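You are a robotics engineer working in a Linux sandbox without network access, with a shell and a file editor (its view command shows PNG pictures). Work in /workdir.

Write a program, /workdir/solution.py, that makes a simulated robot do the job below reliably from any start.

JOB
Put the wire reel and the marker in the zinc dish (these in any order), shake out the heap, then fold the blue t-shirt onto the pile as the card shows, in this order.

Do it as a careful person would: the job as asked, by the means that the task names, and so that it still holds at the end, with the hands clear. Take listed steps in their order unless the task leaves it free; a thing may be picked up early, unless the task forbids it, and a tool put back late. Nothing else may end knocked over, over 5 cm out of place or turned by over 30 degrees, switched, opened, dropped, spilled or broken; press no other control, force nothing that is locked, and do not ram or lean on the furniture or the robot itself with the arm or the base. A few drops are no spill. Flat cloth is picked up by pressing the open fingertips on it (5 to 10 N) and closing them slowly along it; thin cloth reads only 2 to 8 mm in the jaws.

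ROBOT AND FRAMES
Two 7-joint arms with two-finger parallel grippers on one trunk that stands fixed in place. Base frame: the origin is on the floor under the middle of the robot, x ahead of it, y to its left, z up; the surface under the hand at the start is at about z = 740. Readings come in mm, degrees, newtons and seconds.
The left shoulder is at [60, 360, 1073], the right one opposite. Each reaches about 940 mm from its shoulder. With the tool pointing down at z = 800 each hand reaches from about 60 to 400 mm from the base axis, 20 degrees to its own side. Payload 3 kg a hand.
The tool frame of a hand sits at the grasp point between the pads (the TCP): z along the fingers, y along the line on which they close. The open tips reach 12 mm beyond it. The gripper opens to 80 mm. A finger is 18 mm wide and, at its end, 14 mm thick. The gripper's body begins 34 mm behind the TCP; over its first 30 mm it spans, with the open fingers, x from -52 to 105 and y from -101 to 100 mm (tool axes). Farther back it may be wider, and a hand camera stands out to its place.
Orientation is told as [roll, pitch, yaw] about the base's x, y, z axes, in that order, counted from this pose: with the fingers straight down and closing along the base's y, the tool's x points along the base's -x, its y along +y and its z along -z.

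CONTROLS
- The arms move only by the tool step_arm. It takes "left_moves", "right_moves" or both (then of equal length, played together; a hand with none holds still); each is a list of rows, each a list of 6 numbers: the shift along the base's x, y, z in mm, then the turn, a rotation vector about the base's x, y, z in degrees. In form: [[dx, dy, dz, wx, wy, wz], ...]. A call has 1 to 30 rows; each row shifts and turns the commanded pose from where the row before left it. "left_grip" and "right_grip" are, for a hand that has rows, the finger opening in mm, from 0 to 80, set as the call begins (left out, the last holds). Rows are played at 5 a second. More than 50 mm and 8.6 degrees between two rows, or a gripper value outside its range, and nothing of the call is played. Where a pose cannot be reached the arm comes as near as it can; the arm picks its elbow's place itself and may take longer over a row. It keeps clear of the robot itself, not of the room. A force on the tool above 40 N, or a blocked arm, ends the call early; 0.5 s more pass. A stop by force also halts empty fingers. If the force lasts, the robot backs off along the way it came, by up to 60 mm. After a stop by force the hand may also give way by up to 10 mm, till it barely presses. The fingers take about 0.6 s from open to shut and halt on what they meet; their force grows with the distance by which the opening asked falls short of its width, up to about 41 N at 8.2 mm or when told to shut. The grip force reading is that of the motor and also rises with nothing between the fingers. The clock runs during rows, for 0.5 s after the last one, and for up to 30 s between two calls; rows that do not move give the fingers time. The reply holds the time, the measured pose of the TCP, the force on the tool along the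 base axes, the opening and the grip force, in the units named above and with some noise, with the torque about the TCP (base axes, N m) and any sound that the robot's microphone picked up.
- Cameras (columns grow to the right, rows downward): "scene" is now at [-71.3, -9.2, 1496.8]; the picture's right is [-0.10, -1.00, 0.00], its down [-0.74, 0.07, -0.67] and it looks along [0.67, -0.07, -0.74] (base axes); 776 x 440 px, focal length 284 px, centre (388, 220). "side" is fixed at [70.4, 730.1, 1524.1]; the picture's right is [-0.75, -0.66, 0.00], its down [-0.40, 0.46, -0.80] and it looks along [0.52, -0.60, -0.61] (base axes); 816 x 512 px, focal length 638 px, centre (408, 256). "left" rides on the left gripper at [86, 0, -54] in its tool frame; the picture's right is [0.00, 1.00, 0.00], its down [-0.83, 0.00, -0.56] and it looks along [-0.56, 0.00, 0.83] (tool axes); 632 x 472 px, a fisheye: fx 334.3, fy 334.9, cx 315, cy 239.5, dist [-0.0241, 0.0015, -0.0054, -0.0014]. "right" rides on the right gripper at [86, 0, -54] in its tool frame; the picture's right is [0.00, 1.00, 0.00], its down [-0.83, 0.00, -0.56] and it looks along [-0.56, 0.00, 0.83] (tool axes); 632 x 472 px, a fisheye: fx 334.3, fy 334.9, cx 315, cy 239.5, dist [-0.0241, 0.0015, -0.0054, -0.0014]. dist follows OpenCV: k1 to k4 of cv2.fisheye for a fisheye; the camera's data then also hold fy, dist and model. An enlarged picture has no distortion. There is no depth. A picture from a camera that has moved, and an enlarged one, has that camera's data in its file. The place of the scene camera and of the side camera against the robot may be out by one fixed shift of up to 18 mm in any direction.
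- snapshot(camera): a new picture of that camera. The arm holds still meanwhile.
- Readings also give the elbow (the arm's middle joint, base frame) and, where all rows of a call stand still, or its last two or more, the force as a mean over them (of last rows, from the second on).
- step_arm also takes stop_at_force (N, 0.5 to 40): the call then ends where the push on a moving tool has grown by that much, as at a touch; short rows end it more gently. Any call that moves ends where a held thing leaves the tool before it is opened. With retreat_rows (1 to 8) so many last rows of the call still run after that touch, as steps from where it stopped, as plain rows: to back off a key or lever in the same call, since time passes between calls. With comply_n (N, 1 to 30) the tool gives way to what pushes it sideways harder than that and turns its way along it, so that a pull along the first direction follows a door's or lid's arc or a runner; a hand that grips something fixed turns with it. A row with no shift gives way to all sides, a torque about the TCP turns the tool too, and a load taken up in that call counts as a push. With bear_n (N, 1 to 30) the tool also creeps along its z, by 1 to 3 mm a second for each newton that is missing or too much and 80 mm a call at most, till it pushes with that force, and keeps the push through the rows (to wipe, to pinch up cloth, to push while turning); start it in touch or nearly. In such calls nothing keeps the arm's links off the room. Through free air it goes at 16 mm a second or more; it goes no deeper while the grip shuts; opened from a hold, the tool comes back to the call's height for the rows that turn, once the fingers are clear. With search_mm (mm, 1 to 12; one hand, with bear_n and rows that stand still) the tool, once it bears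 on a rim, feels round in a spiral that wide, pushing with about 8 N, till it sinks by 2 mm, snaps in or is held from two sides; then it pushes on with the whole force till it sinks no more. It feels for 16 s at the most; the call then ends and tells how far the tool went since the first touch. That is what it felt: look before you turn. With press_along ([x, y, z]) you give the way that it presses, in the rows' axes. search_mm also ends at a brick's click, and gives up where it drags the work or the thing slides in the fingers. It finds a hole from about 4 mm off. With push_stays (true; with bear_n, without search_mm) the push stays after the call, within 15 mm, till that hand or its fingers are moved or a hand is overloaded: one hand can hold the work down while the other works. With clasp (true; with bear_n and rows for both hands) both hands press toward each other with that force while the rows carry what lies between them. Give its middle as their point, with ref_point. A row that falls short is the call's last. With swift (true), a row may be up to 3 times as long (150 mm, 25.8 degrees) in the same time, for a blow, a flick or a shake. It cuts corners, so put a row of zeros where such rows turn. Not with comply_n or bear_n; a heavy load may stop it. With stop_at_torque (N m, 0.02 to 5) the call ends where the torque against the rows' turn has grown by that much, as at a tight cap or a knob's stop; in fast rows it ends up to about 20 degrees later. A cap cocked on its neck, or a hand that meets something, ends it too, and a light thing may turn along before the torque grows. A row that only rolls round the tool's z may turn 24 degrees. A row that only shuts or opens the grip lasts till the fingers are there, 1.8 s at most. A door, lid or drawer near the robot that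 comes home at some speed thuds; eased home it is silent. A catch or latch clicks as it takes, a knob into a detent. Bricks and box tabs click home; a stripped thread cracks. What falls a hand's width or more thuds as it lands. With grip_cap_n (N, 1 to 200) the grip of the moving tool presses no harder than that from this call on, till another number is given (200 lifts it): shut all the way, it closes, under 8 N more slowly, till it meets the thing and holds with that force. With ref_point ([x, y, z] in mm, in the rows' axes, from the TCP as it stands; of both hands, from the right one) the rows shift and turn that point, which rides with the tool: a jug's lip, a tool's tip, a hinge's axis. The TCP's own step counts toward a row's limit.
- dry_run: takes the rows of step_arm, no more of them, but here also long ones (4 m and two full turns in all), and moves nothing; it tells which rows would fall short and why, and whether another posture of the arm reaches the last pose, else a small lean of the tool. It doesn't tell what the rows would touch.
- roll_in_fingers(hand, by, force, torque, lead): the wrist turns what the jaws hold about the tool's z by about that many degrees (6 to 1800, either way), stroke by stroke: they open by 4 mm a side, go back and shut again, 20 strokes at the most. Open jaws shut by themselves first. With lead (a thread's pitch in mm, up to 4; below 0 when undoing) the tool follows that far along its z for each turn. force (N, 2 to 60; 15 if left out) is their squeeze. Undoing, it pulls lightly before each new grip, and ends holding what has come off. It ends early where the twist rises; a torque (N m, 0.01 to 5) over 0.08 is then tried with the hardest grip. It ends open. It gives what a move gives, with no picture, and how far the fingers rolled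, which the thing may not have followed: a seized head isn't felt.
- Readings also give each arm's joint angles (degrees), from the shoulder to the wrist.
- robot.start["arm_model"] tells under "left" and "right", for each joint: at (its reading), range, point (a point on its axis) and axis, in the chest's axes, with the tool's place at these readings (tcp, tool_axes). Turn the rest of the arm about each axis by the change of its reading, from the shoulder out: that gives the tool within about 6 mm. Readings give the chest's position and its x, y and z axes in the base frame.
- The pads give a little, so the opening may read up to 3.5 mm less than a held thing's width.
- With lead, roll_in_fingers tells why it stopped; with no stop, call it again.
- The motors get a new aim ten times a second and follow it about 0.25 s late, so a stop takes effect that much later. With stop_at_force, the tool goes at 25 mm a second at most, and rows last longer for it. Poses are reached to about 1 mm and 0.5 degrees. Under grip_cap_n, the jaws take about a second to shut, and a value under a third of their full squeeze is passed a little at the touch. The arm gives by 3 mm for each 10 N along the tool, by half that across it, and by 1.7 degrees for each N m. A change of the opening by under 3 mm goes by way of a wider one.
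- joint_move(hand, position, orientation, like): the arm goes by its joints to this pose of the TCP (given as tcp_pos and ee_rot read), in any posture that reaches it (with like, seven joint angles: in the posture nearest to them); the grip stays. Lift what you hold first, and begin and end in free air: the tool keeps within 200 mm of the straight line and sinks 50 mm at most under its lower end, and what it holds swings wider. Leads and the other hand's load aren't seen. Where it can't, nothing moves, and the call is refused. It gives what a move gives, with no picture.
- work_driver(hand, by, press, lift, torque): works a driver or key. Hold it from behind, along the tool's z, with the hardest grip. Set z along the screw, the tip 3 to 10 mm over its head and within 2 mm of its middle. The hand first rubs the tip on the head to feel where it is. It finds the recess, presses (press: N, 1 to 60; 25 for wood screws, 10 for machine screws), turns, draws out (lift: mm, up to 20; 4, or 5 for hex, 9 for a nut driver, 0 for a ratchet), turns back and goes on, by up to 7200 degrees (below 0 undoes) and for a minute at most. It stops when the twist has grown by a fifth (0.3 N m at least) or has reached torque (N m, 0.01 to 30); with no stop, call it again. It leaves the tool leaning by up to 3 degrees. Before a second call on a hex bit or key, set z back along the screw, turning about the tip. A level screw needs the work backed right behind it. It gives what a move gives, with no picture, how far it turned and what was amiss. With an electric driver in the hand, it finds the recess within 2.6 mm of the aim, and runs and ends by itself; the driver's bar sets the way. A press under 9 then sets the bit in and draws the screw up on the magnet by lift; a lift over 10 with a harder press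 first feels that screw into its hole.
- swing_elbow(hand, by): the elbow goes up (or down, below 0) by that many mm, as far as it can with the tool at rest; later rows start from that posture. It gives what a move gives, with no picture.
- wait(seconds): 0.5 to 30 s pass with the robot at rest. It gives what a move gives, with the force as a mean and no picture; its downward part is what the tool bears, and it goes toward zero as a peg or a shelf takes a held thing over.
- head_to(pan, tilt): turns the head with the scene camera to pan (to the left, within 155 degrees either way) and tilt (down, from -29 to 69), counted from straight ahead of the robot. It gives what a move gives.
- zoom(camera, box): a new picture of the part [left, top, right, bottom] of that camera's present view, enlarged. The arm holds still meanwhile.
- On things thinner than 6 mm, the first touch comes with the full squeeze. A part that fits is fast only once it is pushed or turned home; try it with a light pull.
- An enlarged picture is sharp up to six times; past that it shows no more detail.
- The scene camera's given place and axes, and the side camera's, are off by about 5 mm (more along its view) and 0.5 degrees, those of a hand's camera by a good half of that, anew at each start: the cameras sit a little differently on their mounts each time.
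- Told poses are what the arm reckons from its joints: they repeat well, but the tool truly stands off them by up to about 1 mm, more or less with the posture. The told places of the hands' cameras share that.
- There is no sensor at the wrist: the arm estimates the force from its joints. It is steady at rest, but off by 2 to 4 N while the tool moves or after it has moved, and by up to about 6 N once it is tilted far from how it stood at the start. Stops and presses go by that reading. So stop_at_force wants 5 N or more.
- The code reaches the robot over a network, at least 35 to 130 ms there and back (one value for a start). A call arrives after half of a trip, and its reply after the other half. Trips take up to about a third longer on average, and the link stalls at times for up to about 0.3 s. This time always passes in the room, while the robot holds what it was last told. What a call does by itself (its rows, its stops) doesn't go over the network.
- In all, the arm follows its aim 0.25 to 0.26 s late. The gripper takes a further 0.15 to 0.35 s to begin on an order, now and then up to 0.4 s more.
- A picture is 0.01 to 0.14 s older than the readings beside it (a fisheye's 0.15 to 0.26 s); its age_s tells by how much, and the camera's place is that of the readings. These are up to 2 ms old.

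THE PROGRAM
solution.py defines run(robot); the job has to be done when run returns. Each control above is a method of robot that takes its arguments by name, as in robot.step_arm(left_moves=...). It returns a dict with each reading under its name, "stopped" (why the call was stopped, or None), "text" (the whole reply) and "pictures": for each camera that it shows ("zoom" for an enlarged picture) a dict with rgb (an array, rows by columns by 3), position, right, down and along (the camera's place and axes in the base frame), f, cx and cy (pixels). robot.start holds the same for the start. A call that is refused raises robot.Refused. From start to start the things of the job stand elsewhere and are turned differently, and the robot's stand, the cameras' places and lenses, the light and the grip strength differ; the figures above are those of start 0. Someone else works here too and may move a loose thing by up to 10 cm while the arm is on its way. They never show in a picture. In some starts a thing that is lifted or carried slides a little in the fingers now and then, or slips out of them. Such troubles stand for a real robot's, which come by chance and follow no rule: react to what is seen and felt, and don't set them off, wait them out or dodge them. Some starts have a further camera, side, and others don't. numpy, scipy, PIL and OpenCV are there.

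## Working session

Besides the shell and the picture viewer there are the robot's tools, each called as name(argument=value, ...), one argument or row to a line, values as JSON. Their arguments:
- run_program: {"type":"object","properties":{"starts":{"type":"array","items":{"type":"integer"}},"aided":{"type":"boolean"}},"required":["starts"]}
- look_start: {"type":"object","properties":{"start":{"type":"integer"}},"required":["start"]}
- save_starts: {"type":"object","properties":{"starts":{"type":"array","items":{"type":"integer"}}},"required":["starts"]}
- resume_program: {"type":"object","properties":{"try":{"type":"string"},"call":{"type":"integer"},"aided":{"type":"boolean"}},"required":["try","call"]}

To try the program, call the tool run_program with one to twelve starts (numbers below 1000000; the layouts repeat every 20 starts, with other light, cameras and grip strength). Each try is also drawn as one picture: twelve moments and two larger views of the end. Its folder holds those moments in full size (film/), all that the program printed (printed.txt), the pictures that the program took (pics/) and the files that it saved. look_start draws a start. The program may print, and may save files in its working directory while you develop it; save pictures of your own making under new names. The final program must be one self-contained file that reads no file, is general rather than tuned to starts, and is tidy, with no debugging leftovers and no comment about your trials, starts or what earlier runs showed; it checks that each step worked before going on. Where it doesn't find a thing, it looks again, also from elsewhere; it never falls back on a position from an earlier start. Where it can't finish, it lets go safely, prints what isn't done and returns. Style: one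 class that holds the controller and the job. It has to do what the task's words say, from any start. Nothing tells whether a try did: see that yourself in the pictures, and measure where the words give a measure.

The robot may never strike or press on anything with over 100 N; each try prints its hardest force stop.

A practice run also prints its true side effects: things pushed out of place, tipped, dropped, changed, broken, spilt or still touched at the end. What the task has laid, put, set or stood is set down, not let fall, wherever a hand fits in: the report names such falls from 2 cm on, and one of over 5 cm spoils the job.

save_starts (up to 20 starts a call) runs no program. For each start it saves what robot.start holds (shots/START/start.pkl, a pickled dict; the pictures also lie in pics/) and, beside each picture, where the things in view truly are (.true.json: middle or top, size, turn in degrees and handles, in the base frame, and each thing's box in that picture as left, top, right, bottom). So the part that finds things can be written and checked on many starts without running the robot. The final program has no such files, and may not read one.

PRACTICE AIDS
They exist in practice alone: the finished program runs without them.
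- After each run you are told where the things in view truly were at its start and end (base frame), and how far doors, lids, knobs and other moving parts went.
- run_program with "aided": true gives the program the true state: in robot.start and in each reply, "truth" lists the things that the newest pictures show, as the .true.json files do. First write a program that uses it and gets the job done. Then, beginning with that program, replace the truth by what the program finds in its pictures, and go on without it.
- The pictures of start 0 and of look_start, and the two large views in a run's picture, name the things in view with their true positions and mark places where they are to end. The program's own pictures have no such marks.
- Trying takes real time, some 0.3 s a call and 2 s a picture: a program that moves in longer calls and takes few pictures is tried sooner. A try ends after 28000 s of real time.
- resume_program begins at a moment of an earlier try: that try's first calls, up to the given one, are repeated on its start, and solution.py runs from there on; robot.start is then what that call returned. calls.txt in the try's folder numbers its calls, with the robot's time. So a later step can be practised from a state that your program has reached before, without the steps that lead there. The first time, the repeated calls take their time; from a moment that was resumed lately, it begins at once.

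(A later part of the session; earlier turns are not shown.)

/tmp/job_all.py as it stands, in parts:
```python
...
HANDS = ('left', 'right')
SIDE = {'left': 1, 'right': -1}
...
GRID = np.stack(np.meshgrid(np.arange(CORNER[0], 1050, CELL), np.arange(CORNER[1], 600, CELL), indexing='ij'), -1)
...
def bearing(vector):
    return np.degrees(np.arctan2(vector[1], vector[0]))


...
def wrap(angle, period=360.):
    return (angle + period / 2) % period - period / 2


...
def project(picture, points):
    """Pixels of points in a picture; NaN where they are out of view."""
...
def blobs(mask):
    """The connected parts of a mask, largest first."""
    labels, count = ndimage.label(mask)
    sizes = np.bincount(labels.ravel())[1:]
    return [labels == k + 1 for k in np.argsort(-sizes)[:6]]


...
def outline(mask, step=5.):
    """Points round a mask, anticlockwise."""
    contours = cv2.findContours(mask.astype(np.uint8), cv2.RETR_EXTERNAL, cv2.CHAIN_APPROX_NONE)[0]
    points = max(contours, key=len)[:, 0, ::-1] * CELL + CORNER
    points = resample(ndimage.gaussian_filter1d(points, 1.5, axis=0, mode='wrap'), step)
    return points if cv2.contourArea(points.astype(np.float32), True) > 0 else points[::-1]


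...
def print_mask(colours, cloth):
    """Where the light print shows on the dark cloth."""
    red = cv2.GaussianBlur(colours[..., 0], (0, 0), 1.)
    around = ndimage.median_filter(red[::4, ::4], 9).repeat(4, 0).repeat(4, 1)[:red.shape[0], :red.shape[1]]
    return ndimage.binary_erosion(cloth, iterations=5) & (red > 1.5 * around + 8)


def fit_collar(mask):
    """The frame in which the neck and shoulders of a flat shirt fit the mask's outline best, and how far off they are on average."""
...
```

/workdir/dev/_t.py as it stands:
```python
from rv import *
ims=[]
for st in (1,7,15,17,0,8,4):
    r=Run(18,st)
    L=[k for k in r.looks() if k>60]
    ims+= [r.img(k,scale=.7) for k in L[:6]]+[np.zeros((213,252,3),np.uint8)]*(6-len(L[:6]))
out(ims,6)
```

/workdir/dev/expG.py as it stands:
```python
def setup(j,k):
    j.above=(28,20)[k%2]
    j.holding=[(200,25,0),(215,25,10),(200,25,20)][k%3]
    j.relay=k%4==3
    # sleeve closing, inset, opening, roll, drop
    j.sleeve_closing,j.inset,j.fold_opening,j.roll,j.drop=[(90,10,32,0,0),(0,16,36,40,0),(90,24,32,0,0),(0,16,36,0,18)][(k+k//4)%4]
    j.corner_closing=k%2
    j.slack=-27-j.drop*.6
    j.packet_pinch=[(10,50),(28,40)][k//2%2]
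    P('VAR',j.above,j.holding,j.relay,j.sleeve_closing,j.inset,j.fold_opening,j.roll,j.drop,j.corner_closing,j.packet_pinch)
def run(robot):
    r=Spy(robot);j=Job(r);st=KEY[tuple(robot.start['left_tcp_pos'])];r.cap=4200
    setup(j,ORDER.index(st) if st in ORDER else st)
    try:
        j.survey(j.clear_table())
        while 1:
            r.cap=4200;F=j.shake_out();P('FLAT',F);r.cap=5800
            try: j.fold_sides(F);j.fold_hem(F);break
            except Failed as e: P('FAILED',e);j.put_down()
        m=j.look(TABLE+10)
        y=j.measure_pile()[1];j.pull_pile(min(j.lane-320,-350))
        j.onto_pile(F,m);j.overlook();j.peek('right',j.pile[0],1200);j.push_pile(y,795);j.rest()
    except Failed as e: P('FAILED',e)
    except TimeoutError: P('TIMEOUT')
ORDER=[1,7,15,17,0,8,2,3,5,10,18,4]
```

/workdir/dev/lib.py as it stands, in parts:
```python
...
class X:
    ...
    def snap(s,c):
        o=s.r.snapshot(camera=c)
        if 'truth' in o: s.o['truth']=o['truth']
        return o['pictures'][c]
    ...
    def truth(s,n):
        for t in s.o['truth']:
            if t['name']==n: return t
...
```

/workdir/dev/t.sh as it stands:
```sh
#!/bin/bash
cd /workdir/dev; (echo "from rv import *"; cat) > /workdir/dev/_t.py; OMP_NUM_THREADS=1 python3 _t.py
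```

View /workdir/dev/out/a.png

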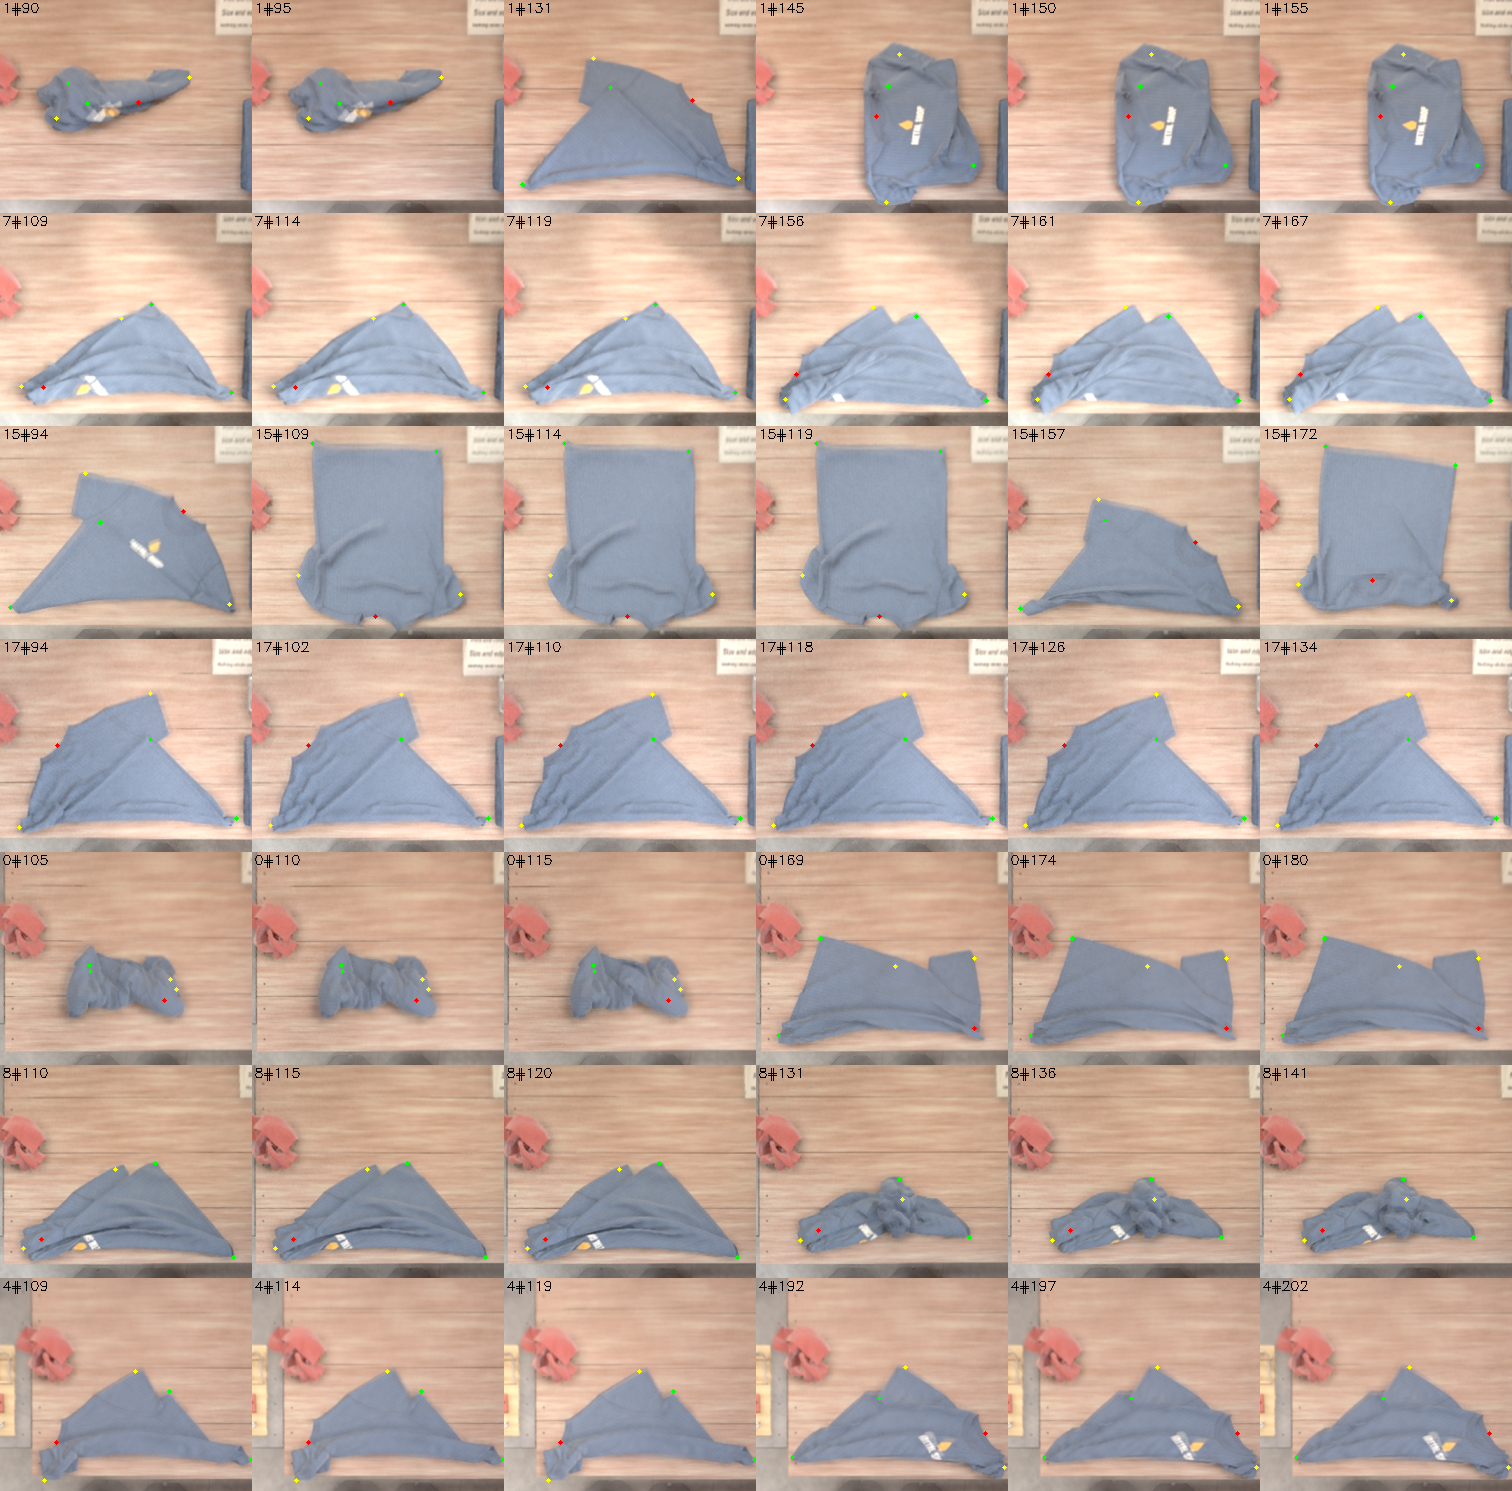

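```bash
cd /workdir/dev; ./t.sh <<'E'
ims=[]
for st in (1,7,15,17,2,5,18):
    r=Run(22,st)
    K=[k for k,v in r.snap.items() if v[0].startswith('take_lowest')][:3]
    for k in K:
        im=cv2.imread(r.snap[k][2]); im=im[0:330,250:560] if r.snap[k][1]=='scene' else im[20:350,160:470]
        im=(255*(im/255.)**.6).astype(np.uint8)
        t=r.truth[k]
        c=ld(r.snap[k][2])
        if t is not None:
            for p,col in zip(project(c,t),[(0,255,0)]*2+[(0,255,255)]*2+[(0,0,255)]):
                o=(250,0) if r.snap[k][1]=='scene' else (160,20)
                if np.isfinite(p[0]): cv2.circle(im,(int(p[0]-o[0]),int(p[1]-o[1])),3,col,-1)
        cv2.putText(im,f'{st}#{k}',(2,12),0,.45,(0,0,255),1);ims.append(cv2.resize(im,None,fx=.75,fy=.75,interpolation=cv2.INTER_AREA))
    print(st,r.truth[K[0]].astype(int).tolist())
out(ims,6)
E
```

```text
1 [[689, -44, 1384], [724, 28, 1350], [605, 49, 1220], [640, -43, 1252], [572, 27, 1272]]
7 [[660, -31, 1394], [717, -17, 1376], [610, 54, 1214], [624, -58, 1255], [585, 28, 1271]]
15 [[677, -47, 1402], [721, 22, 1354], [627, 45, 1217], [642, -47, 1253], [576, 40, 1270]]
17 [[699, -10, 1380], [735, 12, 1355], [598, 62, 1222], [652, -32, 1253], [567, 28, 1273]]
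2 [[635, 77, 1376], [629, 27, 1314], [630, -42, 1274], [644, 114, 1296], [712, -20, 1340]]
5 [[601, 34, 1330], [630, -12, 1312], [698, -30, 1291], [588, 58, 1265], [739, 17, 1343]]
18 [[600, 51, 1347], [617, 6, 1311], [650, -44, 1283], [595, 86, 1266], [724, -4, 1338]]
```

View /workdir/dev/out/a.png

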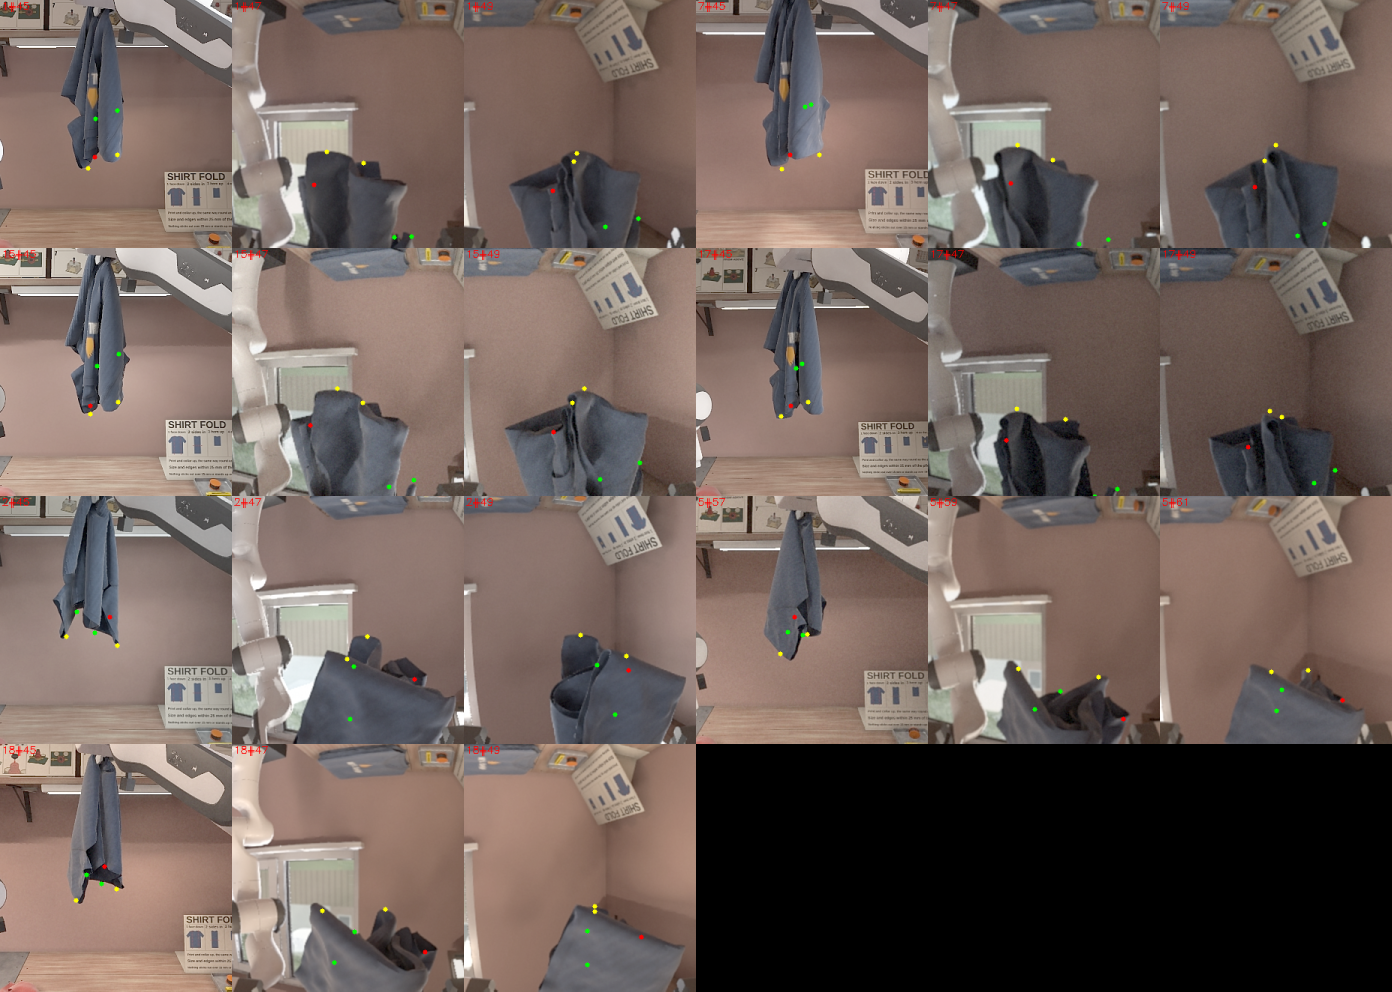

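```bash
cd /workdir/dev; ./t.sh <<'E'
ims=[]
for n,sts in ((18,(15,18,3,17,1,5,10,2,0,8)),(22,(2,3,5,10,18))):
  for st in sts:
    r=Run(n,st)
    for i,l in enumerate(r.L):
        if l.startswith('   diagonal'):
            x=l.split()
            if float(x[1])<660: continue
            k=max(k for k in r.snap if r.snap[k][1]=='scene' and any(m.startswith(f'#{k} ') for m in r.L[max(0,i-4):i]))
            im=cv2.imread(r.snap[k][2]); c=ld(r.snap[k][2]); t=r.truth[k]
            im=(255*(im/255.)**.65).astype(np.uint8)
            for p,col in zip(project(c,t),[(0,255,0)]*2+[(0,255,255)]*2+[(0,0,255)]):
                if np.isfinite(p[0]): cv2.circle(im,(int(p[0]),int(p[1])),4,col,-1)
            im=im[90:360,150:630].copy()
            cv2.putText(im,f'{n}/{st}#{k} D{float(x[1]):.0f} A{int(x[2])//1000}',(2,18),0,.7,(255,255,255),2);ims.append(cv2.resize(im,None,fx=.55,fy=.55,interpolation=cv2.INTER_AREA))
out(ims,5)
E
```

```text
(no output)
```

View /workdir/dev/out/a.png

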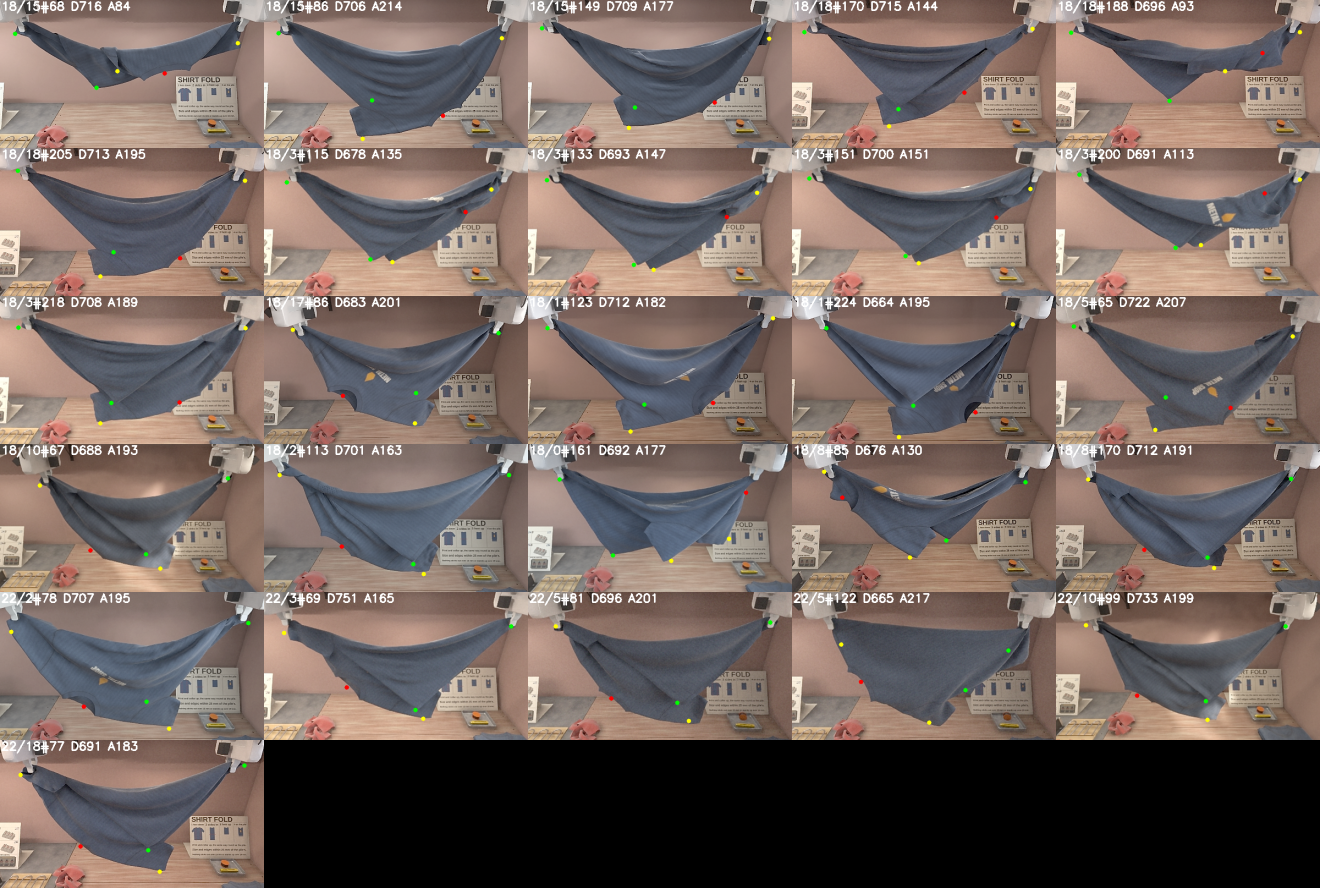

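```bash
cd /workdir/dev; cat p/c_things.py; sed -n 1,52p ../runs/022_start5/log.txt | cut -c1-130
```

```text
    # ---- clearing the table ----

    def locate(self, name, pictures):
        """Where a loose thing is, and the bearing of its long side, or None."""
        z = TABLE + THINGS[name][1]
        sightings = [(picture['position'], find_thing(name, *self.top_view([picture], z))) for picture in pictures]
        sightings = [(origin, found) for origin, found in sightings if found]
        if not sightings:
            return None
        point, miss = meet([(origin, np.r_[found[0], z]) for origin, found in sightings])
        if len(sightings) < 2 or miss > 20 or point[2] < z + 30:
            point = np.r_[sightings[-1][1][0], z]
        return point, sightings[-1][1][2]

    def pick(self, name, point, angle, clearance):
        """Takes a loose thing with the right hand, after a close look from where it is about to reach down."""
        length, width = THINGS[name][0]
        opening = min(80, width + clearance)
        for _ in range(4):
            yaw = self.yaw_for('right', point, angle + 90) if length > width else 0.
            self.move({'right': [self.aim('right', point, 1000, yaw)]}, 140, 80)
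            found = find_thing(name, *self.top_view([self.peek('right', point, point[2] + 150, yaw)], point[2] + 5))
            if found is None:
                return False
            shift, point, angle = np.linalg.norm(found[0] - point[:2]), np.r_[found[0], point[2]], found[2]
            if shift < 25:
                break
        yaw = self.yaw_for('right', point, angle + 90) if length > width else 0.
        goal = self.aim('right', point, point[2], yaw)
        goal[2] += self.tip_drop(goal, opening) + 3 - THINGS[name][1]
        self.move({'right': [goal + [0, 0, 70, 0, 0, 0], goal + [0, 0, 32, 0, 0, 0]]}, 60, opening)
        self.move({'right': [goal]}, 8, stop_at_force=10)
        if self.pose('right')[2] < goal[2] + 8:
            self.stand(['right'], 1, 0)
        if width - 22 < self.opening('right') < width + 12 and self.opening('right') > 8:
            return True
        self.let_go(['right'], opening)
        return False

    def put_in_dish(self, name, dish):
        """Carries the held thing to the dish, low over its rim, and sets it down in it. Tells whether that went well."""
        grasp, held = self.pose('right'), self.opening('right')
        yaw = self.yaw_for('right', dish[0], dish[1] + 90 * (THINGS[name][0][0] > THINGS[name][0][1]))

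        def carried(poses, step, **options):
            self.move({'right': poses}, step, **options)
            return self.opening('right') > held - 9

        spot = dish[0] + THINGS[name][3] * heading(wrap(dish[1] + 90, 180))
        goal = self.aim('right', spot, grasp[2], yaw, max(8, self.lean_needed('right', np.r_[spot, TABLE])))
        over = goal + [0, 0, 44, 0, 0, 0]
        beside = over + [-30, 170, 0, 0, 0, 0]
        high = max(950 if grasp[1] > beside[1] + 250 else 850, grasp[2] + 60)
        placed = carried([self.aim('right', grasp, high), self.aim('right', beside, high, yaw), beside], 80) and carried([over], 45)
        placed = placed and carried([goal], 6, stop_at_force=6)
        if placed and self.pose('right')[2] > goal[2] + 20:
            placed = False
            if carried([over, beside], 45):
                carried([beside - [0, 0, 48, 0, 0, 0]], 6, stop_at_force=6)
        self.let_go(['right'], min(80, held + 13))
        return placed

    def clear_table(self):
        """Puts the loose things in the dish, till each has been set down there and is seen there."""
        def dish_in(pictures):
            return find_dish(self.top_view(pictures, TABLE + 13)[1])

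        dish, unsettled = None, set()
        for _ in range(10):
            rough = self.search('dish', dish_in)
            if dish is None or np.linalg.norm(rough[0] - dish[0]) > 28:
                dish = dish_in([self.peek('right', rough[0], 1060)]) or rough
            inside = depth_inside(region(box(dish[0], DISH_SIZE, dish[1])))
            for name in THINGS:
                point, angle = self.search(name, lambda pictures: self.locate(name, pictures))
                P('   thing', name, point, angle, dish[0], dish[1])
                in_dish = lookup(inside, [point[:2]])[0] > 0
                if name in unsettled or not in_dish:
                    unsettled.discard(name)
                    if self.pick(name, point + [0, 0, 4 * in_dish], angle, 18 if in_dish else 60) and not self.put_in_dish(name, dish):
                        unsettled.add(name)
                    break
            else:
                return dish
        raise Failed('the reel and the marker are not both in the dish')

    def survey(self, dish):
        """Notes where the pile is, and lays the lane for the shirt clear of it."""
        self.pile = self.search('pile', lambda pictures: find_pile(self.top_view(pictures, PILE_TOP - 8)[1]))
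        self.lane = np.clip(box(*self.pile)[:, 1].max() + 515, -70, 0)
        behind_dish = (GRID[..., 0] > 830) & (GRID[..., 1] < dish[0][1] + 230)
        self.taken |= region(box(self.pile[0], self.pile[1] + 40, self.pile[2])) | region(box(dish[0], DISH_SIZE + 30, dish[1])) | behind_dish
VAR 28 (200, 25, 20) False 90 24 32 0 0 0 (10, 50)
#1 t2.6|4 rest<overlook 6  l:330,210,1400 F-1,1,0 w79.9 r[0,0,0] q[8,-34,11,100,7,113,20] r:330,-210,1400 F0,-1,0 w79.9 r[0,0,0] q
#2 t0.0|7 overlook<search snapshot left
     shirt 533,57,743 559,-47,742 415,44,752 600,32,741 509,-146,744 top 884 open 0.12
#3 t0.0|10 overlook<search snapshot right
#4 t5.8|14 peek<clear_table 6  r:726,-530,1059 F0,0,0 w79.9 r[0,0,0] q[1,27,-19,85,9,70,-19]
#5 t0.0|18 peek<clear_table snapshot right
#6 t8.5|22 rest<overlook 7  l:330,210,1400 F0,0,1 w79.9 r[0,0,0] q[8,-34,11,100,7,113,20] r:330,-210,1400 F-1,1,-1 w79.9 r[0,0,0] 
#7 t0.0|25 overlook<search snapshot left
#8 t0.0|28 overlook<search snapshot right
   thing wire reel [427, 155, 754] 57.44 [755, -525] 85
#9 t11.1|32 pick<clear_table 4  r:427,155,1002 F-1,-1,0 w79.9 r[0,0,0] q[28,21,29,104,-12,58,62]
#10 t12.1|35 peek<pick 2  r:449,155,904 F-1,0,-2 w79.9 r[0,0,0] q[31,30,24,105,-16,48,63]
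#11 t0.0|38 peek<pick snapshot right
#12 t14.2|41 pick<clear_table 3  r:432,154,787 F-1,1,0 w79.9 r[0,0,0] q[36,41,19,106,-21,36,68]
#13 t16.1|44 pick<clear_table 5  r:433,153,754 F-1,0,0 w79.9 r[0,0,0] q[37,45,17,105,-22,33,68]
#14 t17.9|47 pick<clear_table 1  r:432,153,754 F-1,0,0 w46.6 r[0,0,0] q[37,45,17,105,-22,33,68]
#15 t21.1|54 carried<put_in_dish 13  r:756,-358,802 F-2,-1,0 w37.0 r[-1,-8,-5] q[-5,44,6,98,-11,30,13]
#16 t22.3|56 let_go<put_in_dish 1  r:754,-357,798 F0,0,-1 w59.9 r[-1,-8,-5] q[-5,44,6,98,-11,30,13]
#17 t23.2|58 let_go<put_in_dish 1  r:754,-357,889 F-1,0,-1 w59.9 r[0,0,-5] q[-7,37,8,92,-7,51,9]
#18 t25.6|61 rest<overlook 7  l:330,210,1399 F1,0,0 w79.9 r[0,0,0] q[8,-34,11,100,7,113,20] r:330,-211,1399 F0,0,0 w79.9 r[0,0,0] 
#19 t0.0|63 overlook<search snapshot left
#20 t0.0|66 overlook<search snapshot right
   thing wire reel [738, -357, 754] 66.52 [755, -525] 85
#21 t28.1|70 pick<clear_table 5  r:738,-356,1002 F-2,0,0 w79.9 r[0,0,0] q[-7,27,9,92,-4,62,3]
#22 t29.8|74 peek<pick 2  r:758,-357,903 F0,-1,-2 w79.9 r[0,0,0] q[-6,37,8,91,-6,52,4]
#23 t0.0|76 peek<pick snapshot right
#24 t31.9|78 pick<clear_table 3  r:740,-352,786 F-1,-1,-2 w79.9 r[0,0,0] q[-5,46,6,95,-7,40,5]
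#25 t33.8|81 pick<clear_table 4  r:739,-351,756 F-2,0,-1 w79.9 r[0,0,0] q[-5,49,6,94,-8,38,6]
#26 t35.9|85 pick<clear_table 1  r:739,-351,755 F-1,1,0 w46.2 r[0,0,0] q[-5,49,6,94,-7,38,5]
#27 t37.4|88 carried<put_in_dish 4  r:754,-358,799 F-2,0,-3 w46.2 r[-1,-8,-5] q[-3,44,4,98,-8,31,11]
#28 t38.8|91 carried<put_in_dish 4  r:784,-527,799 F-1,1,-1 w46.2 r[-1,-8,-5] q[-18,51,6,84,-7,37,-4]
#29 t41.5|96 carried<put_in_dish 8  r:784,-528,759 F-1,0,-1 w46.2 r[-1,-8,-5] q[-17,56,5,82,-7,34,-4]
     ! stopped in row 8 (right hand): the force on the tool changed by as much as was asked; the commanded pose now lies on the ro
#30 t42.7|97 let_go<put_in_dish 1  r:783,-528,759 F0,-1,0 w59.2 r[-1,-8,-5] q[-17,56,5,82,-7,34,-4]
#31 t44.2|99 let_go<put_in_dish 1  r:784,-527,848 F-1,0,-1 w59.2 r[0,0,-5] q[-17,50,6,76,-6,54,-5]
#32 t47.3|104 rest<overlook 8  l:330,210,1400 F0,0,1 w79.9 r[0,0,0] q[8,-34,11,100,7,113,20] r:330,-210,1401 F-1,0,-1 w79.9 r[0,0,
#33 t0.0|106 overlook<search snapshot left
#34 t0.0|109 overlook<search snapshot right
   thing wire reel [790, -543, 754] 89.36 [755, -525] 85
   thing marker [393, -282, 749] 58.71 [755, -525] 85
#35 t49.8|113 pick<clear_table 3  r:393,-281,1001 F-1,0,-2 w79.9 r[0,0,59] q[7,-32,6,160,4,52,-49]
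#36 t50.9|115 peek<pick 2  r:404,-264,898 F-1,-1,0 w79.9 r[0,0,58] q[8,-13,9,164,4,29,-45]
#37 t0.0|118 peek<pick snapshot right
#38 t52.2|120 pick<clear_table 3  r:396,-280,787 F-1,0,0 w79.9 r[0,0,58] q[7,11,4,164,-9,5,-38]
#39 t54.1|122 pick<clear_table 5  r:396,-281,754 F0,0,0 w79.9 r[0,0,59] q[10,19,0,162,-11,0,-37]
#40 t55.5|124 pick<clear_table 1  r:396,-281,754 F-1,0,0 w17.0 r[0,0,59] q[10,19,0,162,-11,0,-37]
#41 t57.7|130 carried<put_in_dish 7  r:698,-352,799 F-1,0,-1 w17.0 r[-8,1,85] q[-5,37,5,112,-12,24,-75]
#42 t59.2|134 carried<put_in_dish 4  r:728,-523,798 F-2,-1,0 w17.0 r[-8,1,85] q[-21,43,8,100,-10,29,-92]
#43 t61.5|139 carried<put_in_dish 8  r:728,-522,768 F-1,0,0 w17.0 r[-8,1,85] q[-21,47,7,99,-11,27,-92]
     ! stopped in row 7 (right hand): the force on the tool changed by as much as was asked; the commanded pose now lies on the ro
#44 t63.2|143 let_go<put_in_dish 1  r:728,-522,768 F-2,1,-1 w30.0 r[-8,1,85] q[-21,47,7,99,-11,27,-92]
```

```bash
cd /workdir/dev; cat sim/ex.py | head -30; cat sim/u3.py; cat sim/run1.py; cat expH.py; cat air.py | head -60
```

```text
import sys,os,time,copy
sys.path.insert(0,'/workdir/dev/sim');from world import *
from sheet import sheet
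def loadjob(parts=None):
    import glob
    src=''.join(open(f).read() for f in sorted(glob.glob('/workdir/dev/p/[a-y]_*.py')))
    g={'__name__':'job','P':lambda *a:print(*[np.round(x).astype(int).tolist() if isinstance(x,np.ndarray) else round(x,1) if isinstance(x,float) else x for x in a])};open('/tmp/job_all.py','w').write(src);exec(compile(src,'/tmp/job_all.py','exec'),g);return g
box_=box;G=loadjob();globals().update({k:v for k,v in G.items() if k not in('project','__name__','__builtins__')})
def disp(im): return np.ascontiguousarray(im[::-1,::-1])
def px(p): c=to_cells(p);return (int(GRID.shape[1]-1-c[1]),int(GRID.shape[0]-1-c[0]))
def edges(r,n=300):
    """top view with the true boundary drawn: red top edge, green hem, yellow sleeve ends"""
    im=r.view(at=(600,r.off*.5-60,740),half=440,n=n);P=r.c.P;U=r.c.UV
    f=lambda p:(int(n*.65-(p[1]-r.off*.5+60)*n/880),int(n/2-(p[0]-600)*n/880))
    for uv,col in[((76,0),(0,0,255)),((216,70),(255,0,255)),((369,188),(0,255,255)),((280,312),(0,160,160)),((245,680),(0,255,0))]:
        for s in(1,-1): cv2.circle(im,f(r.at(s*uv[0],uv[1])),3,col,-1)
    return im
def clear(r):
    for o in r.obj.values(): o['p']=r.dish+[0,0,10]
    j=Job(r);j.lane=min(0,max(-70,r.pile[1]+140+515));j.taken|=(GRID[...,1]<r.pile[1]+152)&(GRID[...,0]<680)|(GRID[...,1]<-330+r.off)&(GRID[...,0]>850);return j
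class Trace:
    """prints calls and keeps a film"""
    def __init__(s,r,verbose=1): s.r=r;s.start=r.start;s.Refused=Refused;s.v=verbose;s.film=[];s.n=0
    def __getattr__(s,name):
        def f(**k):
            r=s.r;n0=len(r.notes);o=getattr(r,name)(**k);s.n+=1;fr=sys._getframe(1);st=[]
            while fr and len(st)<2:
                if fr.f_code.co_name not in('call','move','carry','stand','snapshot','<listcomp>','<dictcomp>','<module>'): st.append(fr.f_code.co_name)
                fr=fr.f_back
            hs=[h for h in HS if h+'_moves' in k];I=lambda v:','.join('%d'%round(x) for x in v)
from ex import *
ims=[];V=int(os.environ.get('V',0));g={**G};exec(open('../expG.py').read(),g)
for st in map(int,sys.argv[2:]):
    t0=time.time();r=Robot(st,c=18,flat=eval(os.environ.get('FLAT','None')));j=clear(r);j.robot=T=Trace(r,V);g['setup'](j,st);row=[]
    look=j.look
    def spy(*a):
        m=look(*a)
        if (not a or a[0]<760) and (r.t>10 or 'FLAT' in os.environ): row.append(edges(r,200))
        return m
    j.look=spy
    try:
        F=j.shake_out();print(st,F,round(r.t));r.c.keep=4;r.c.cmax=.3
        j.fold_sides(F);j.fold_hem(F);m=j.look(750)
        d=min(j.lane-320,-350)-r.pile[1];r.pile[1]+=d;r.fixed[1]=box_(r.pile,[186,143,21],r.pR);j.pile=(r.pile[:2]-[12,0],np.array([345,275]),0)
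        P_=r.room[0];k=(P_[:,0]<670)&(P_[:,2]>739)&(P_[:,2]<780)&(np.arange(len(P_))>len(P_)-900)&(P_[:,1]<-300+r.off)&(P_[:,0]>250);P_[k,1]+=d
        j.onto_pile(F,m);r.wait(1);row.append(edges(r,200));print(r.score(),r.t)
    except Failed as e: print(st,'FAILED',e,round(r.t))
    ims+=(row[-12:]+[row[0]*0]*12)[:6 if len(row)<7 else 12];print(round(time.time()-t0),'s')
cv2.imwrite(f'/workdir/dev/out/a{sys.argv[1]}.png',sheet(T.film[:36],9) if V else sheet(ims,6))
# runs /workdir/solution.py on the stand-in
import sys,os;sys.path.insert(0,'/workdir/dev/sim');from world import *
st=int(sys.argv[1]);os.makedirs(f'/tmp/r{st}',exist_ok=True);os.chdir(f'/tmp/r{st}');g={'__name__':'x'};exec(compile(open('/workdir/solution.py').read(),'/workdir/solution.py','exec'),g)
r=Robot(st,aided=True,c=18)
if 'KEY' in g: g['KEY'][tuple(r.start['left_tcp_pos'])]=st
g['run'](r);print(st,r.t,r.notes,r.score())
def run(robot):
    r=Spy(robot);j=Job(r);r.cap=500;j.lane=-70.*(KEY[tuple(robot.start['left_tcp_pos'])]==4)
    j.carry=lambda paths,step=100.,**o:P('   ok',j.move(paths,step,**o));L=j.lane
    j.rest();j.spread(430,-45);j.snapshot('scene')
    j.lay(205, COLLAR_X + SHIRT_LENGTH - 16, L, TABLE + SHIRT_LENGTH - 72, TABLE + 24, 1.8, -45);j.rest()
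    j.press({h:(np.array([836,L+113*SIDE[h]]),0) for h in HANDS},36,TABLE+3)
    for x,z in((800,900),(560,1000),(330,950),(295,800)): j.carry({h:[j.aim(h,(x,L+113*SIDE[h]),z)] for h in HANDS},70)
    j.slip_off(HANDS,np.array([-1.,0]));j.rest()
    j.press({'left':(np.array([835,L+218]),-45)},36);j.move({'left':[j.aim('left',(835,L+218),880),j.aim('left',(835,L+85),880),j.aim('left',(835,L+85),766)]},70);j.slip_off(['left'],np.array([0,-1.]));j.rest()
    j.press({'right':(np.array([835,L-218]),45)},36);j.move({'right':[j.aim('right',(835,L-218),880),j.aim('right',(835,L-85),880),j.aim('right',(835,L-85),766)]},70);j.slip_off(['right'],np.array([0,1.]));j.rest()
    j.press({'left':(np.array([300,L+330]),-30)},36);j.move({'left':[j.raised('left',200)]});j.rest()
    j.sweep(228,[(440,L,1180,0)]);j.lay(660,312,min(L-320,-350),1125,930,1.2);j.rest()
class Air(Job):
    def holds(s,hands): return all(s.opening(h)<20 for h in hands)
    def grab_heap(s,h): s.rest();s.move({h:[s.aim(h,(500,-50+s.lane),980,s.yaw_for(h,np.array([500,-50.]),90))]});s.stand([h],1,0)
    def look(s,z=0): s.rest();s.colours=np.zeros(GRID.shape[:2]+(3,),np.float32);return region(place(np.array(s.frames.pop(0),float),SHIRT))
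    def find_neck(s,h):
        top=s.pose(h)[:3]
        for a in(115,88,60): s.side_picture(OTHER[h],top[2]-300,a)
        a,d=s.fins.pop(0);return top+np.r_[110*heading(a*SIDE[OTHER[h]]),-d]
    def tighten(s,w): s.spread(w)
    def snapshot(s,c): return Job.snapshot(s,c) if s.pics and s.now['time_s']<45 else dict(s.robot.start['pictures'][c],position=s.pose(c)[:3] if c!='scene' else np.array([-50,0,1540.]))
    def carry(s,paths,step=100.,**o):
        if not s.move(paths,step,**o): P('     ! FALSE',s.now['stopped'])
def run(robot):
    global lowest,print_mask,side_view
    st=KEY.get(tuple(robot.start['left_tcp_pos']),1);j=Air(Spy(robot));j.pics=st<4;j.first=HANDS[st%2];j.away=st%4>1;j.hold_u=190;j.lane=-70 if st==4 else 0
    lowest=lambda *a:np.array([600+(60,-60,0,30,0)[st],j.lane+(40,-40,0,60,0)[st],(930,1080,980,900,930)[st]],float);print_mask=lambda c,m:np.ones(100*(st!=2))
    j.fins=[[(-60,330),(160,330)],[(-120,330),(40,450)],[(160,450)],[(-100,330),(90,330)],[(40,330)]][st]
    j.frames=[(100,j.lane,0),(250,j.lane,0) if j.away else (820,j.lane,180)];step=j.open_by_collar
    while step: step=step()
    j.rest()
```

```bash
cd /workdir/dev; sed -n 53,66p ../runs/022_start5/log.txt | cut -c1-130; for s in 1 7 15 17 0 8 2 3 10 18 4; do grep -A1 'put_in_dish [0-9]* ' ../runs/022_start$s/log.txt | grep -B1 'changed' | grep '^#' | cut -d' ' -f6 | tr '\n' ' '; grep 'thing ' ../runs/022_start$s/log.txt | tail -2 | tr '\n' ' '; echo; done; ./t.sh <<'E'
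r=Run(22,5)
ims=[]
for k in (34,48,51):
    k=max(j for j in r.snap if j<=k and r.snap[j][1]=='right')
    c=ld(r.snap[k][2]);im=cv2.imread(r.snap[k][2]);p=project(c,np.array([[755,-525,750.]]))[0].astype(int)
    ims.append(cv2.resize(im[p[1]-50:p[1]+50,p[0]-60:p[0]+60],None,fx=3.5,fy=3.5,interpolation=cv2.INTER_CUBIC))
out(ims,3)
E
```

```text
#45 t64.7|145 let_go<put_in_dish 1  r:728,-522,857 F-2,1,0 w30.0 r[0,0,85] q[-22,40,10,94,-8,48,-94]
#46 t67.7|148 rest<overlook 8  l:330,210,1400 F1,1,0 w79.9 r[0,0,0] q[8,-34,11,100,7,113,20] r:330,-211,1401 F0,0,-1 w79.9 r[0,0,0
#47 t0.0|152 overlook<search snapshot left
#48 t0.0|155 overlook<search snapshot right
   thing wire reel [790, -541, 754] 75.72 [755, -525] 85
   thing marker [727, -529, 749] 84.62 [755, -525] 85
#49 t70.2|159 shake_out head_to 
#50 t0.0|162 overlook<look snapshot left
#51 t0.0|165 overlook<look snapshot right
   fits 38906 0
   collar [500, 52, -85] 12.181028
#52 t73.2|168 grab<open_in_air 5  r:539,-46,980 F1,0,0 w79.9 r[0,0,0] q[-19,17,54,119,-17,52,45]
#53 t74.4|193 grab<open_in_air 2  r:540,-45,851 F-1,0,-1 w79.9 r[0,0,0] q[-8,32,42,120,-34,40,56]
#54 t79.0|397 grab<open_in_air 1  r:540,-44,850 F-1,-1,0 w4.8 r[0,0,0] q[-8,32,42,120,-34,40,56]
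r:777,-522,764 r:721,-522,763    thing wire reel [773, -532, 754] -25.67 [748, -522] 90    thing marker [710, -526, 749] 87.94 [748, -522] 90 
r:790,-530,763 r:734,-531,760    thing wire reel [794, -539, 754] -20.56 [760, -530] 90    thing marker [731, -538, 749] -90.0 [760, -530] 90 
r:786,-531,762 r:731,-530,764    thing wire reel [786, -540, 754] -22.8 [758, -530] 90    thing marker [722, -531, 749] -90.0 [758, -530] 90 
r:789,-522,763 r:733,-523,761    thing wire reel [772, -509, 784] -23.22 [760, -522] 90    thing marker [726, -519, 749] -90.0 [760, -522] 90 
r:787,-625,764 r:730,-625,761    thing wire reel [797, -633, 754] -30.03 [758, -625] 90    thing marker [738, -623, 749] -89.97 [758, -625] 90 
r:786,-629,764 r:730,-630,760    thing wire reel [795, -636, 754] -40.35 [758, -630] 90    thing marker [731, -628, 749] 89.68 [758, -630] 90 
r:788,-520,762 r:731,-520,762    thing wire reel [782, -519, 754] -34.39 [758, -520] 90    thing marker [722, -510, 749] -90.0 [758, -520] 90 
r:786,-523,763 r:730,-522,761    thing wire reel [791, -524, 754] -26.5 [758, -522] 90    thing marker [731, -518, 749] 89.81 [758, -522] 90 
r:792,-527,764 r:736,-527,761    thing marker [737, -536, 749] 88.39 [762, -528] 90      ! stopped in row 7 (left hand): the held thing left the tool; the commanded pose is now the measured one 
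r:787,-624,764 r:731,-626,765    thing wire reel [796, -634, 754] -43.92 [758, -625] 90    thing marker [736, -630, 749] -90.0 [758, -625] 90 
r:784,-727,765 r:728,-727,763    thing wire reel [786, -733, 754] -51.97 [755, -728] 90    thing marker [722, -729, 749] 88.15 [755, -728] 90 
```

View /workdir/dev/out/a.png

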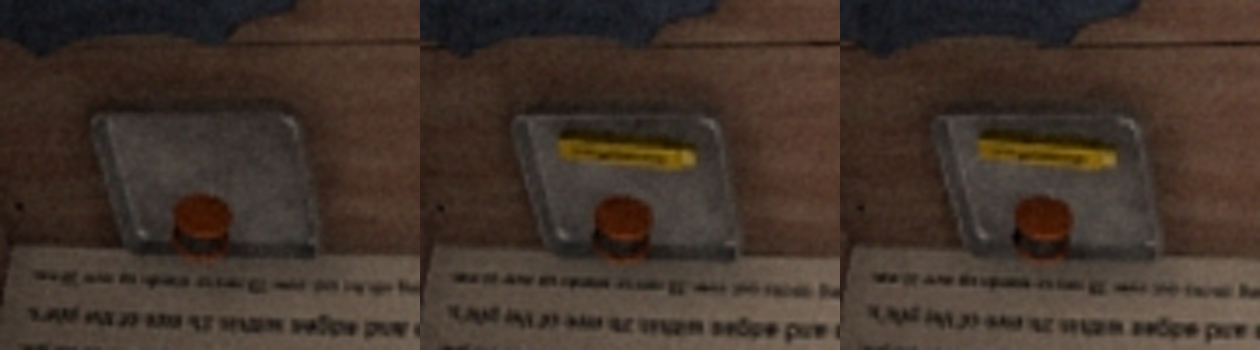

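```bash
cd /workdir/dev; cp -r p p_022; cat > /tmp/sl.py <<'E'
def free_sleeve(mask):
    """For a shirt that lies doubled between a shoulder and a corner of the hem: the side of its blunter end, which is the shoulder, and the far corner next to that."""
    edge, cells = outline(mask), GRID[mask]
    ends = edge[[edge[:, 1].argmax(), edge[:, 1].argmin()]]
    bulk = [(np.linalg.norm(cells - end, axis=1) < 130).sum() for end in ends]
    bend = wrap(bearing((np.roll(edge, -8, 0) - edge).T) - bearing((edge - np.roll(edge, 8, 0)).T))
    depth = edge[:, 0] - edge[:, 0].min()
    corners = edge[(bend == ndimage.maximum_filter1d(bend, 15, mode='wrap')) & (bend > 50) & (depth > 0.65 * depth.max())]
    hand = HANDS[np.argmax(bulk)]
    print(bulk,end=' ')
    return hand, max(corners, key=lambda corner: corner[1] * SIDE[hand], default=edge[depth.argmax()])
E
./t.sh <<'E'
exec(open('/tmp/sl.py').read())
ims=[]
for n,st,k in [(22,1,77),(22,7,77),(22,15,76),(22,17,77),(22,0,76),(22,8,78),(22,4,78),(18,7,109),(18,7,156),(18,0,169),(18,8,110),(18,4,109),(18,4,192),(18,3,159),(18,2,201),(18,8,178),(18,15,157),(22,5,130),(22,10,69),(18,1,90)]:
    r=Run(n,st);c,b=r.top(k);off={0:-100,8:-100,18:-100,4:-200}.get(st,0)
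    m=ndimage.binary_fill_holes(blobs(ndimage.binary_opening((b>.7)&(GRID[...,0]>245)&(GRID[...,1]>-412+off),iterations=2))[0])
    h,p=free_sleeve(m);f,miss=fit_collar(m);print(n,st,k,h,'neck y',r.truth[k][4,1],round(miss,1),print_mask(c,m).sum(),m.sum()*6.25)
    ims.append(r.img(k,scale=.8,x=(200,800),pts=[p]))
out(ims,5)
E
```

```text
[np.int64(1997), np.int64(1015)] 22 1 77 left neck y 310.0 8.4 52 132643.75
[np.int64(2523), np.int64(1163)] 22 7 77 left neck y 306.0 6.5 0 140406.25
[np.int64(2585), np.int64(1284)] 22 15 76 left neck y 300.0 7.3 0 131525.0
[np.int64(2054), np.int64(1439)] 22 17 77 left neck y 308.0 9.2 0 137137.5
[np.int64(2153), np.int64(1662)] 22 0 76 left neck y 282.0 8.7 0 136643.75
[np.int64(2607), np.int64(1321)] 22 8 78 left neck y 292.0 8.0 0 143537.5
[np.int64(2078), np.int64(975)] 22 4 78 left neck y 227.0 5.3 0 141606.25
[np.int64(1871), np.int64(1231)] 18 7 109 left neck y 294.0 6.9 0 132475.0
[np.int64(2010), np.int64(1617)] 18 7 156 left neck y 306.0 6.3 0 157331.25
[np.int64(1812), np.int64(1777)] 18 0 169 left neck y -330.0 10.2 0 183000.0
[np.int64(2293), np.int64(1463)] 18 8 110 left neck y 301.0 6.0 0 145887.5
[np.int64(2474), np.int64(1138)] 18 4 109 left neck y 247.0 5.0 0 125275.0
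[np.int64(1536), np.int64(1925)] 18 4 192 right neck y -370.0 5.8 0 138006.25
[np.int64(1550), np.int64(2164)] 18 3 159 right neck y -156.0 4.7 332 150656.25
[np.int64(1391), np.int64(2829)] 18 2 201 right neck y -297.0 8.3 0 96081.25
[np.int64(2013), np.int64(3643)] 18 8 178 right neck y -66.0 2.7 77 130475.0
[np.int64(949), np.int64(1863)] 18 15 157 right neck y -221.0 1.9 0 172918.75
[np.int64(2646), np.int64(2221)] 22 5 130 left neck y 248.0 5.1 449 198737.5
[np.int64(3726), np.int64(2421)] 22 10 69 left neck y -353.0 8.5 0 84993.75
[np.int64(2524), np.int64(1445)] 18 1 90 left neck y -44.0 7.7 3 62700.0
```

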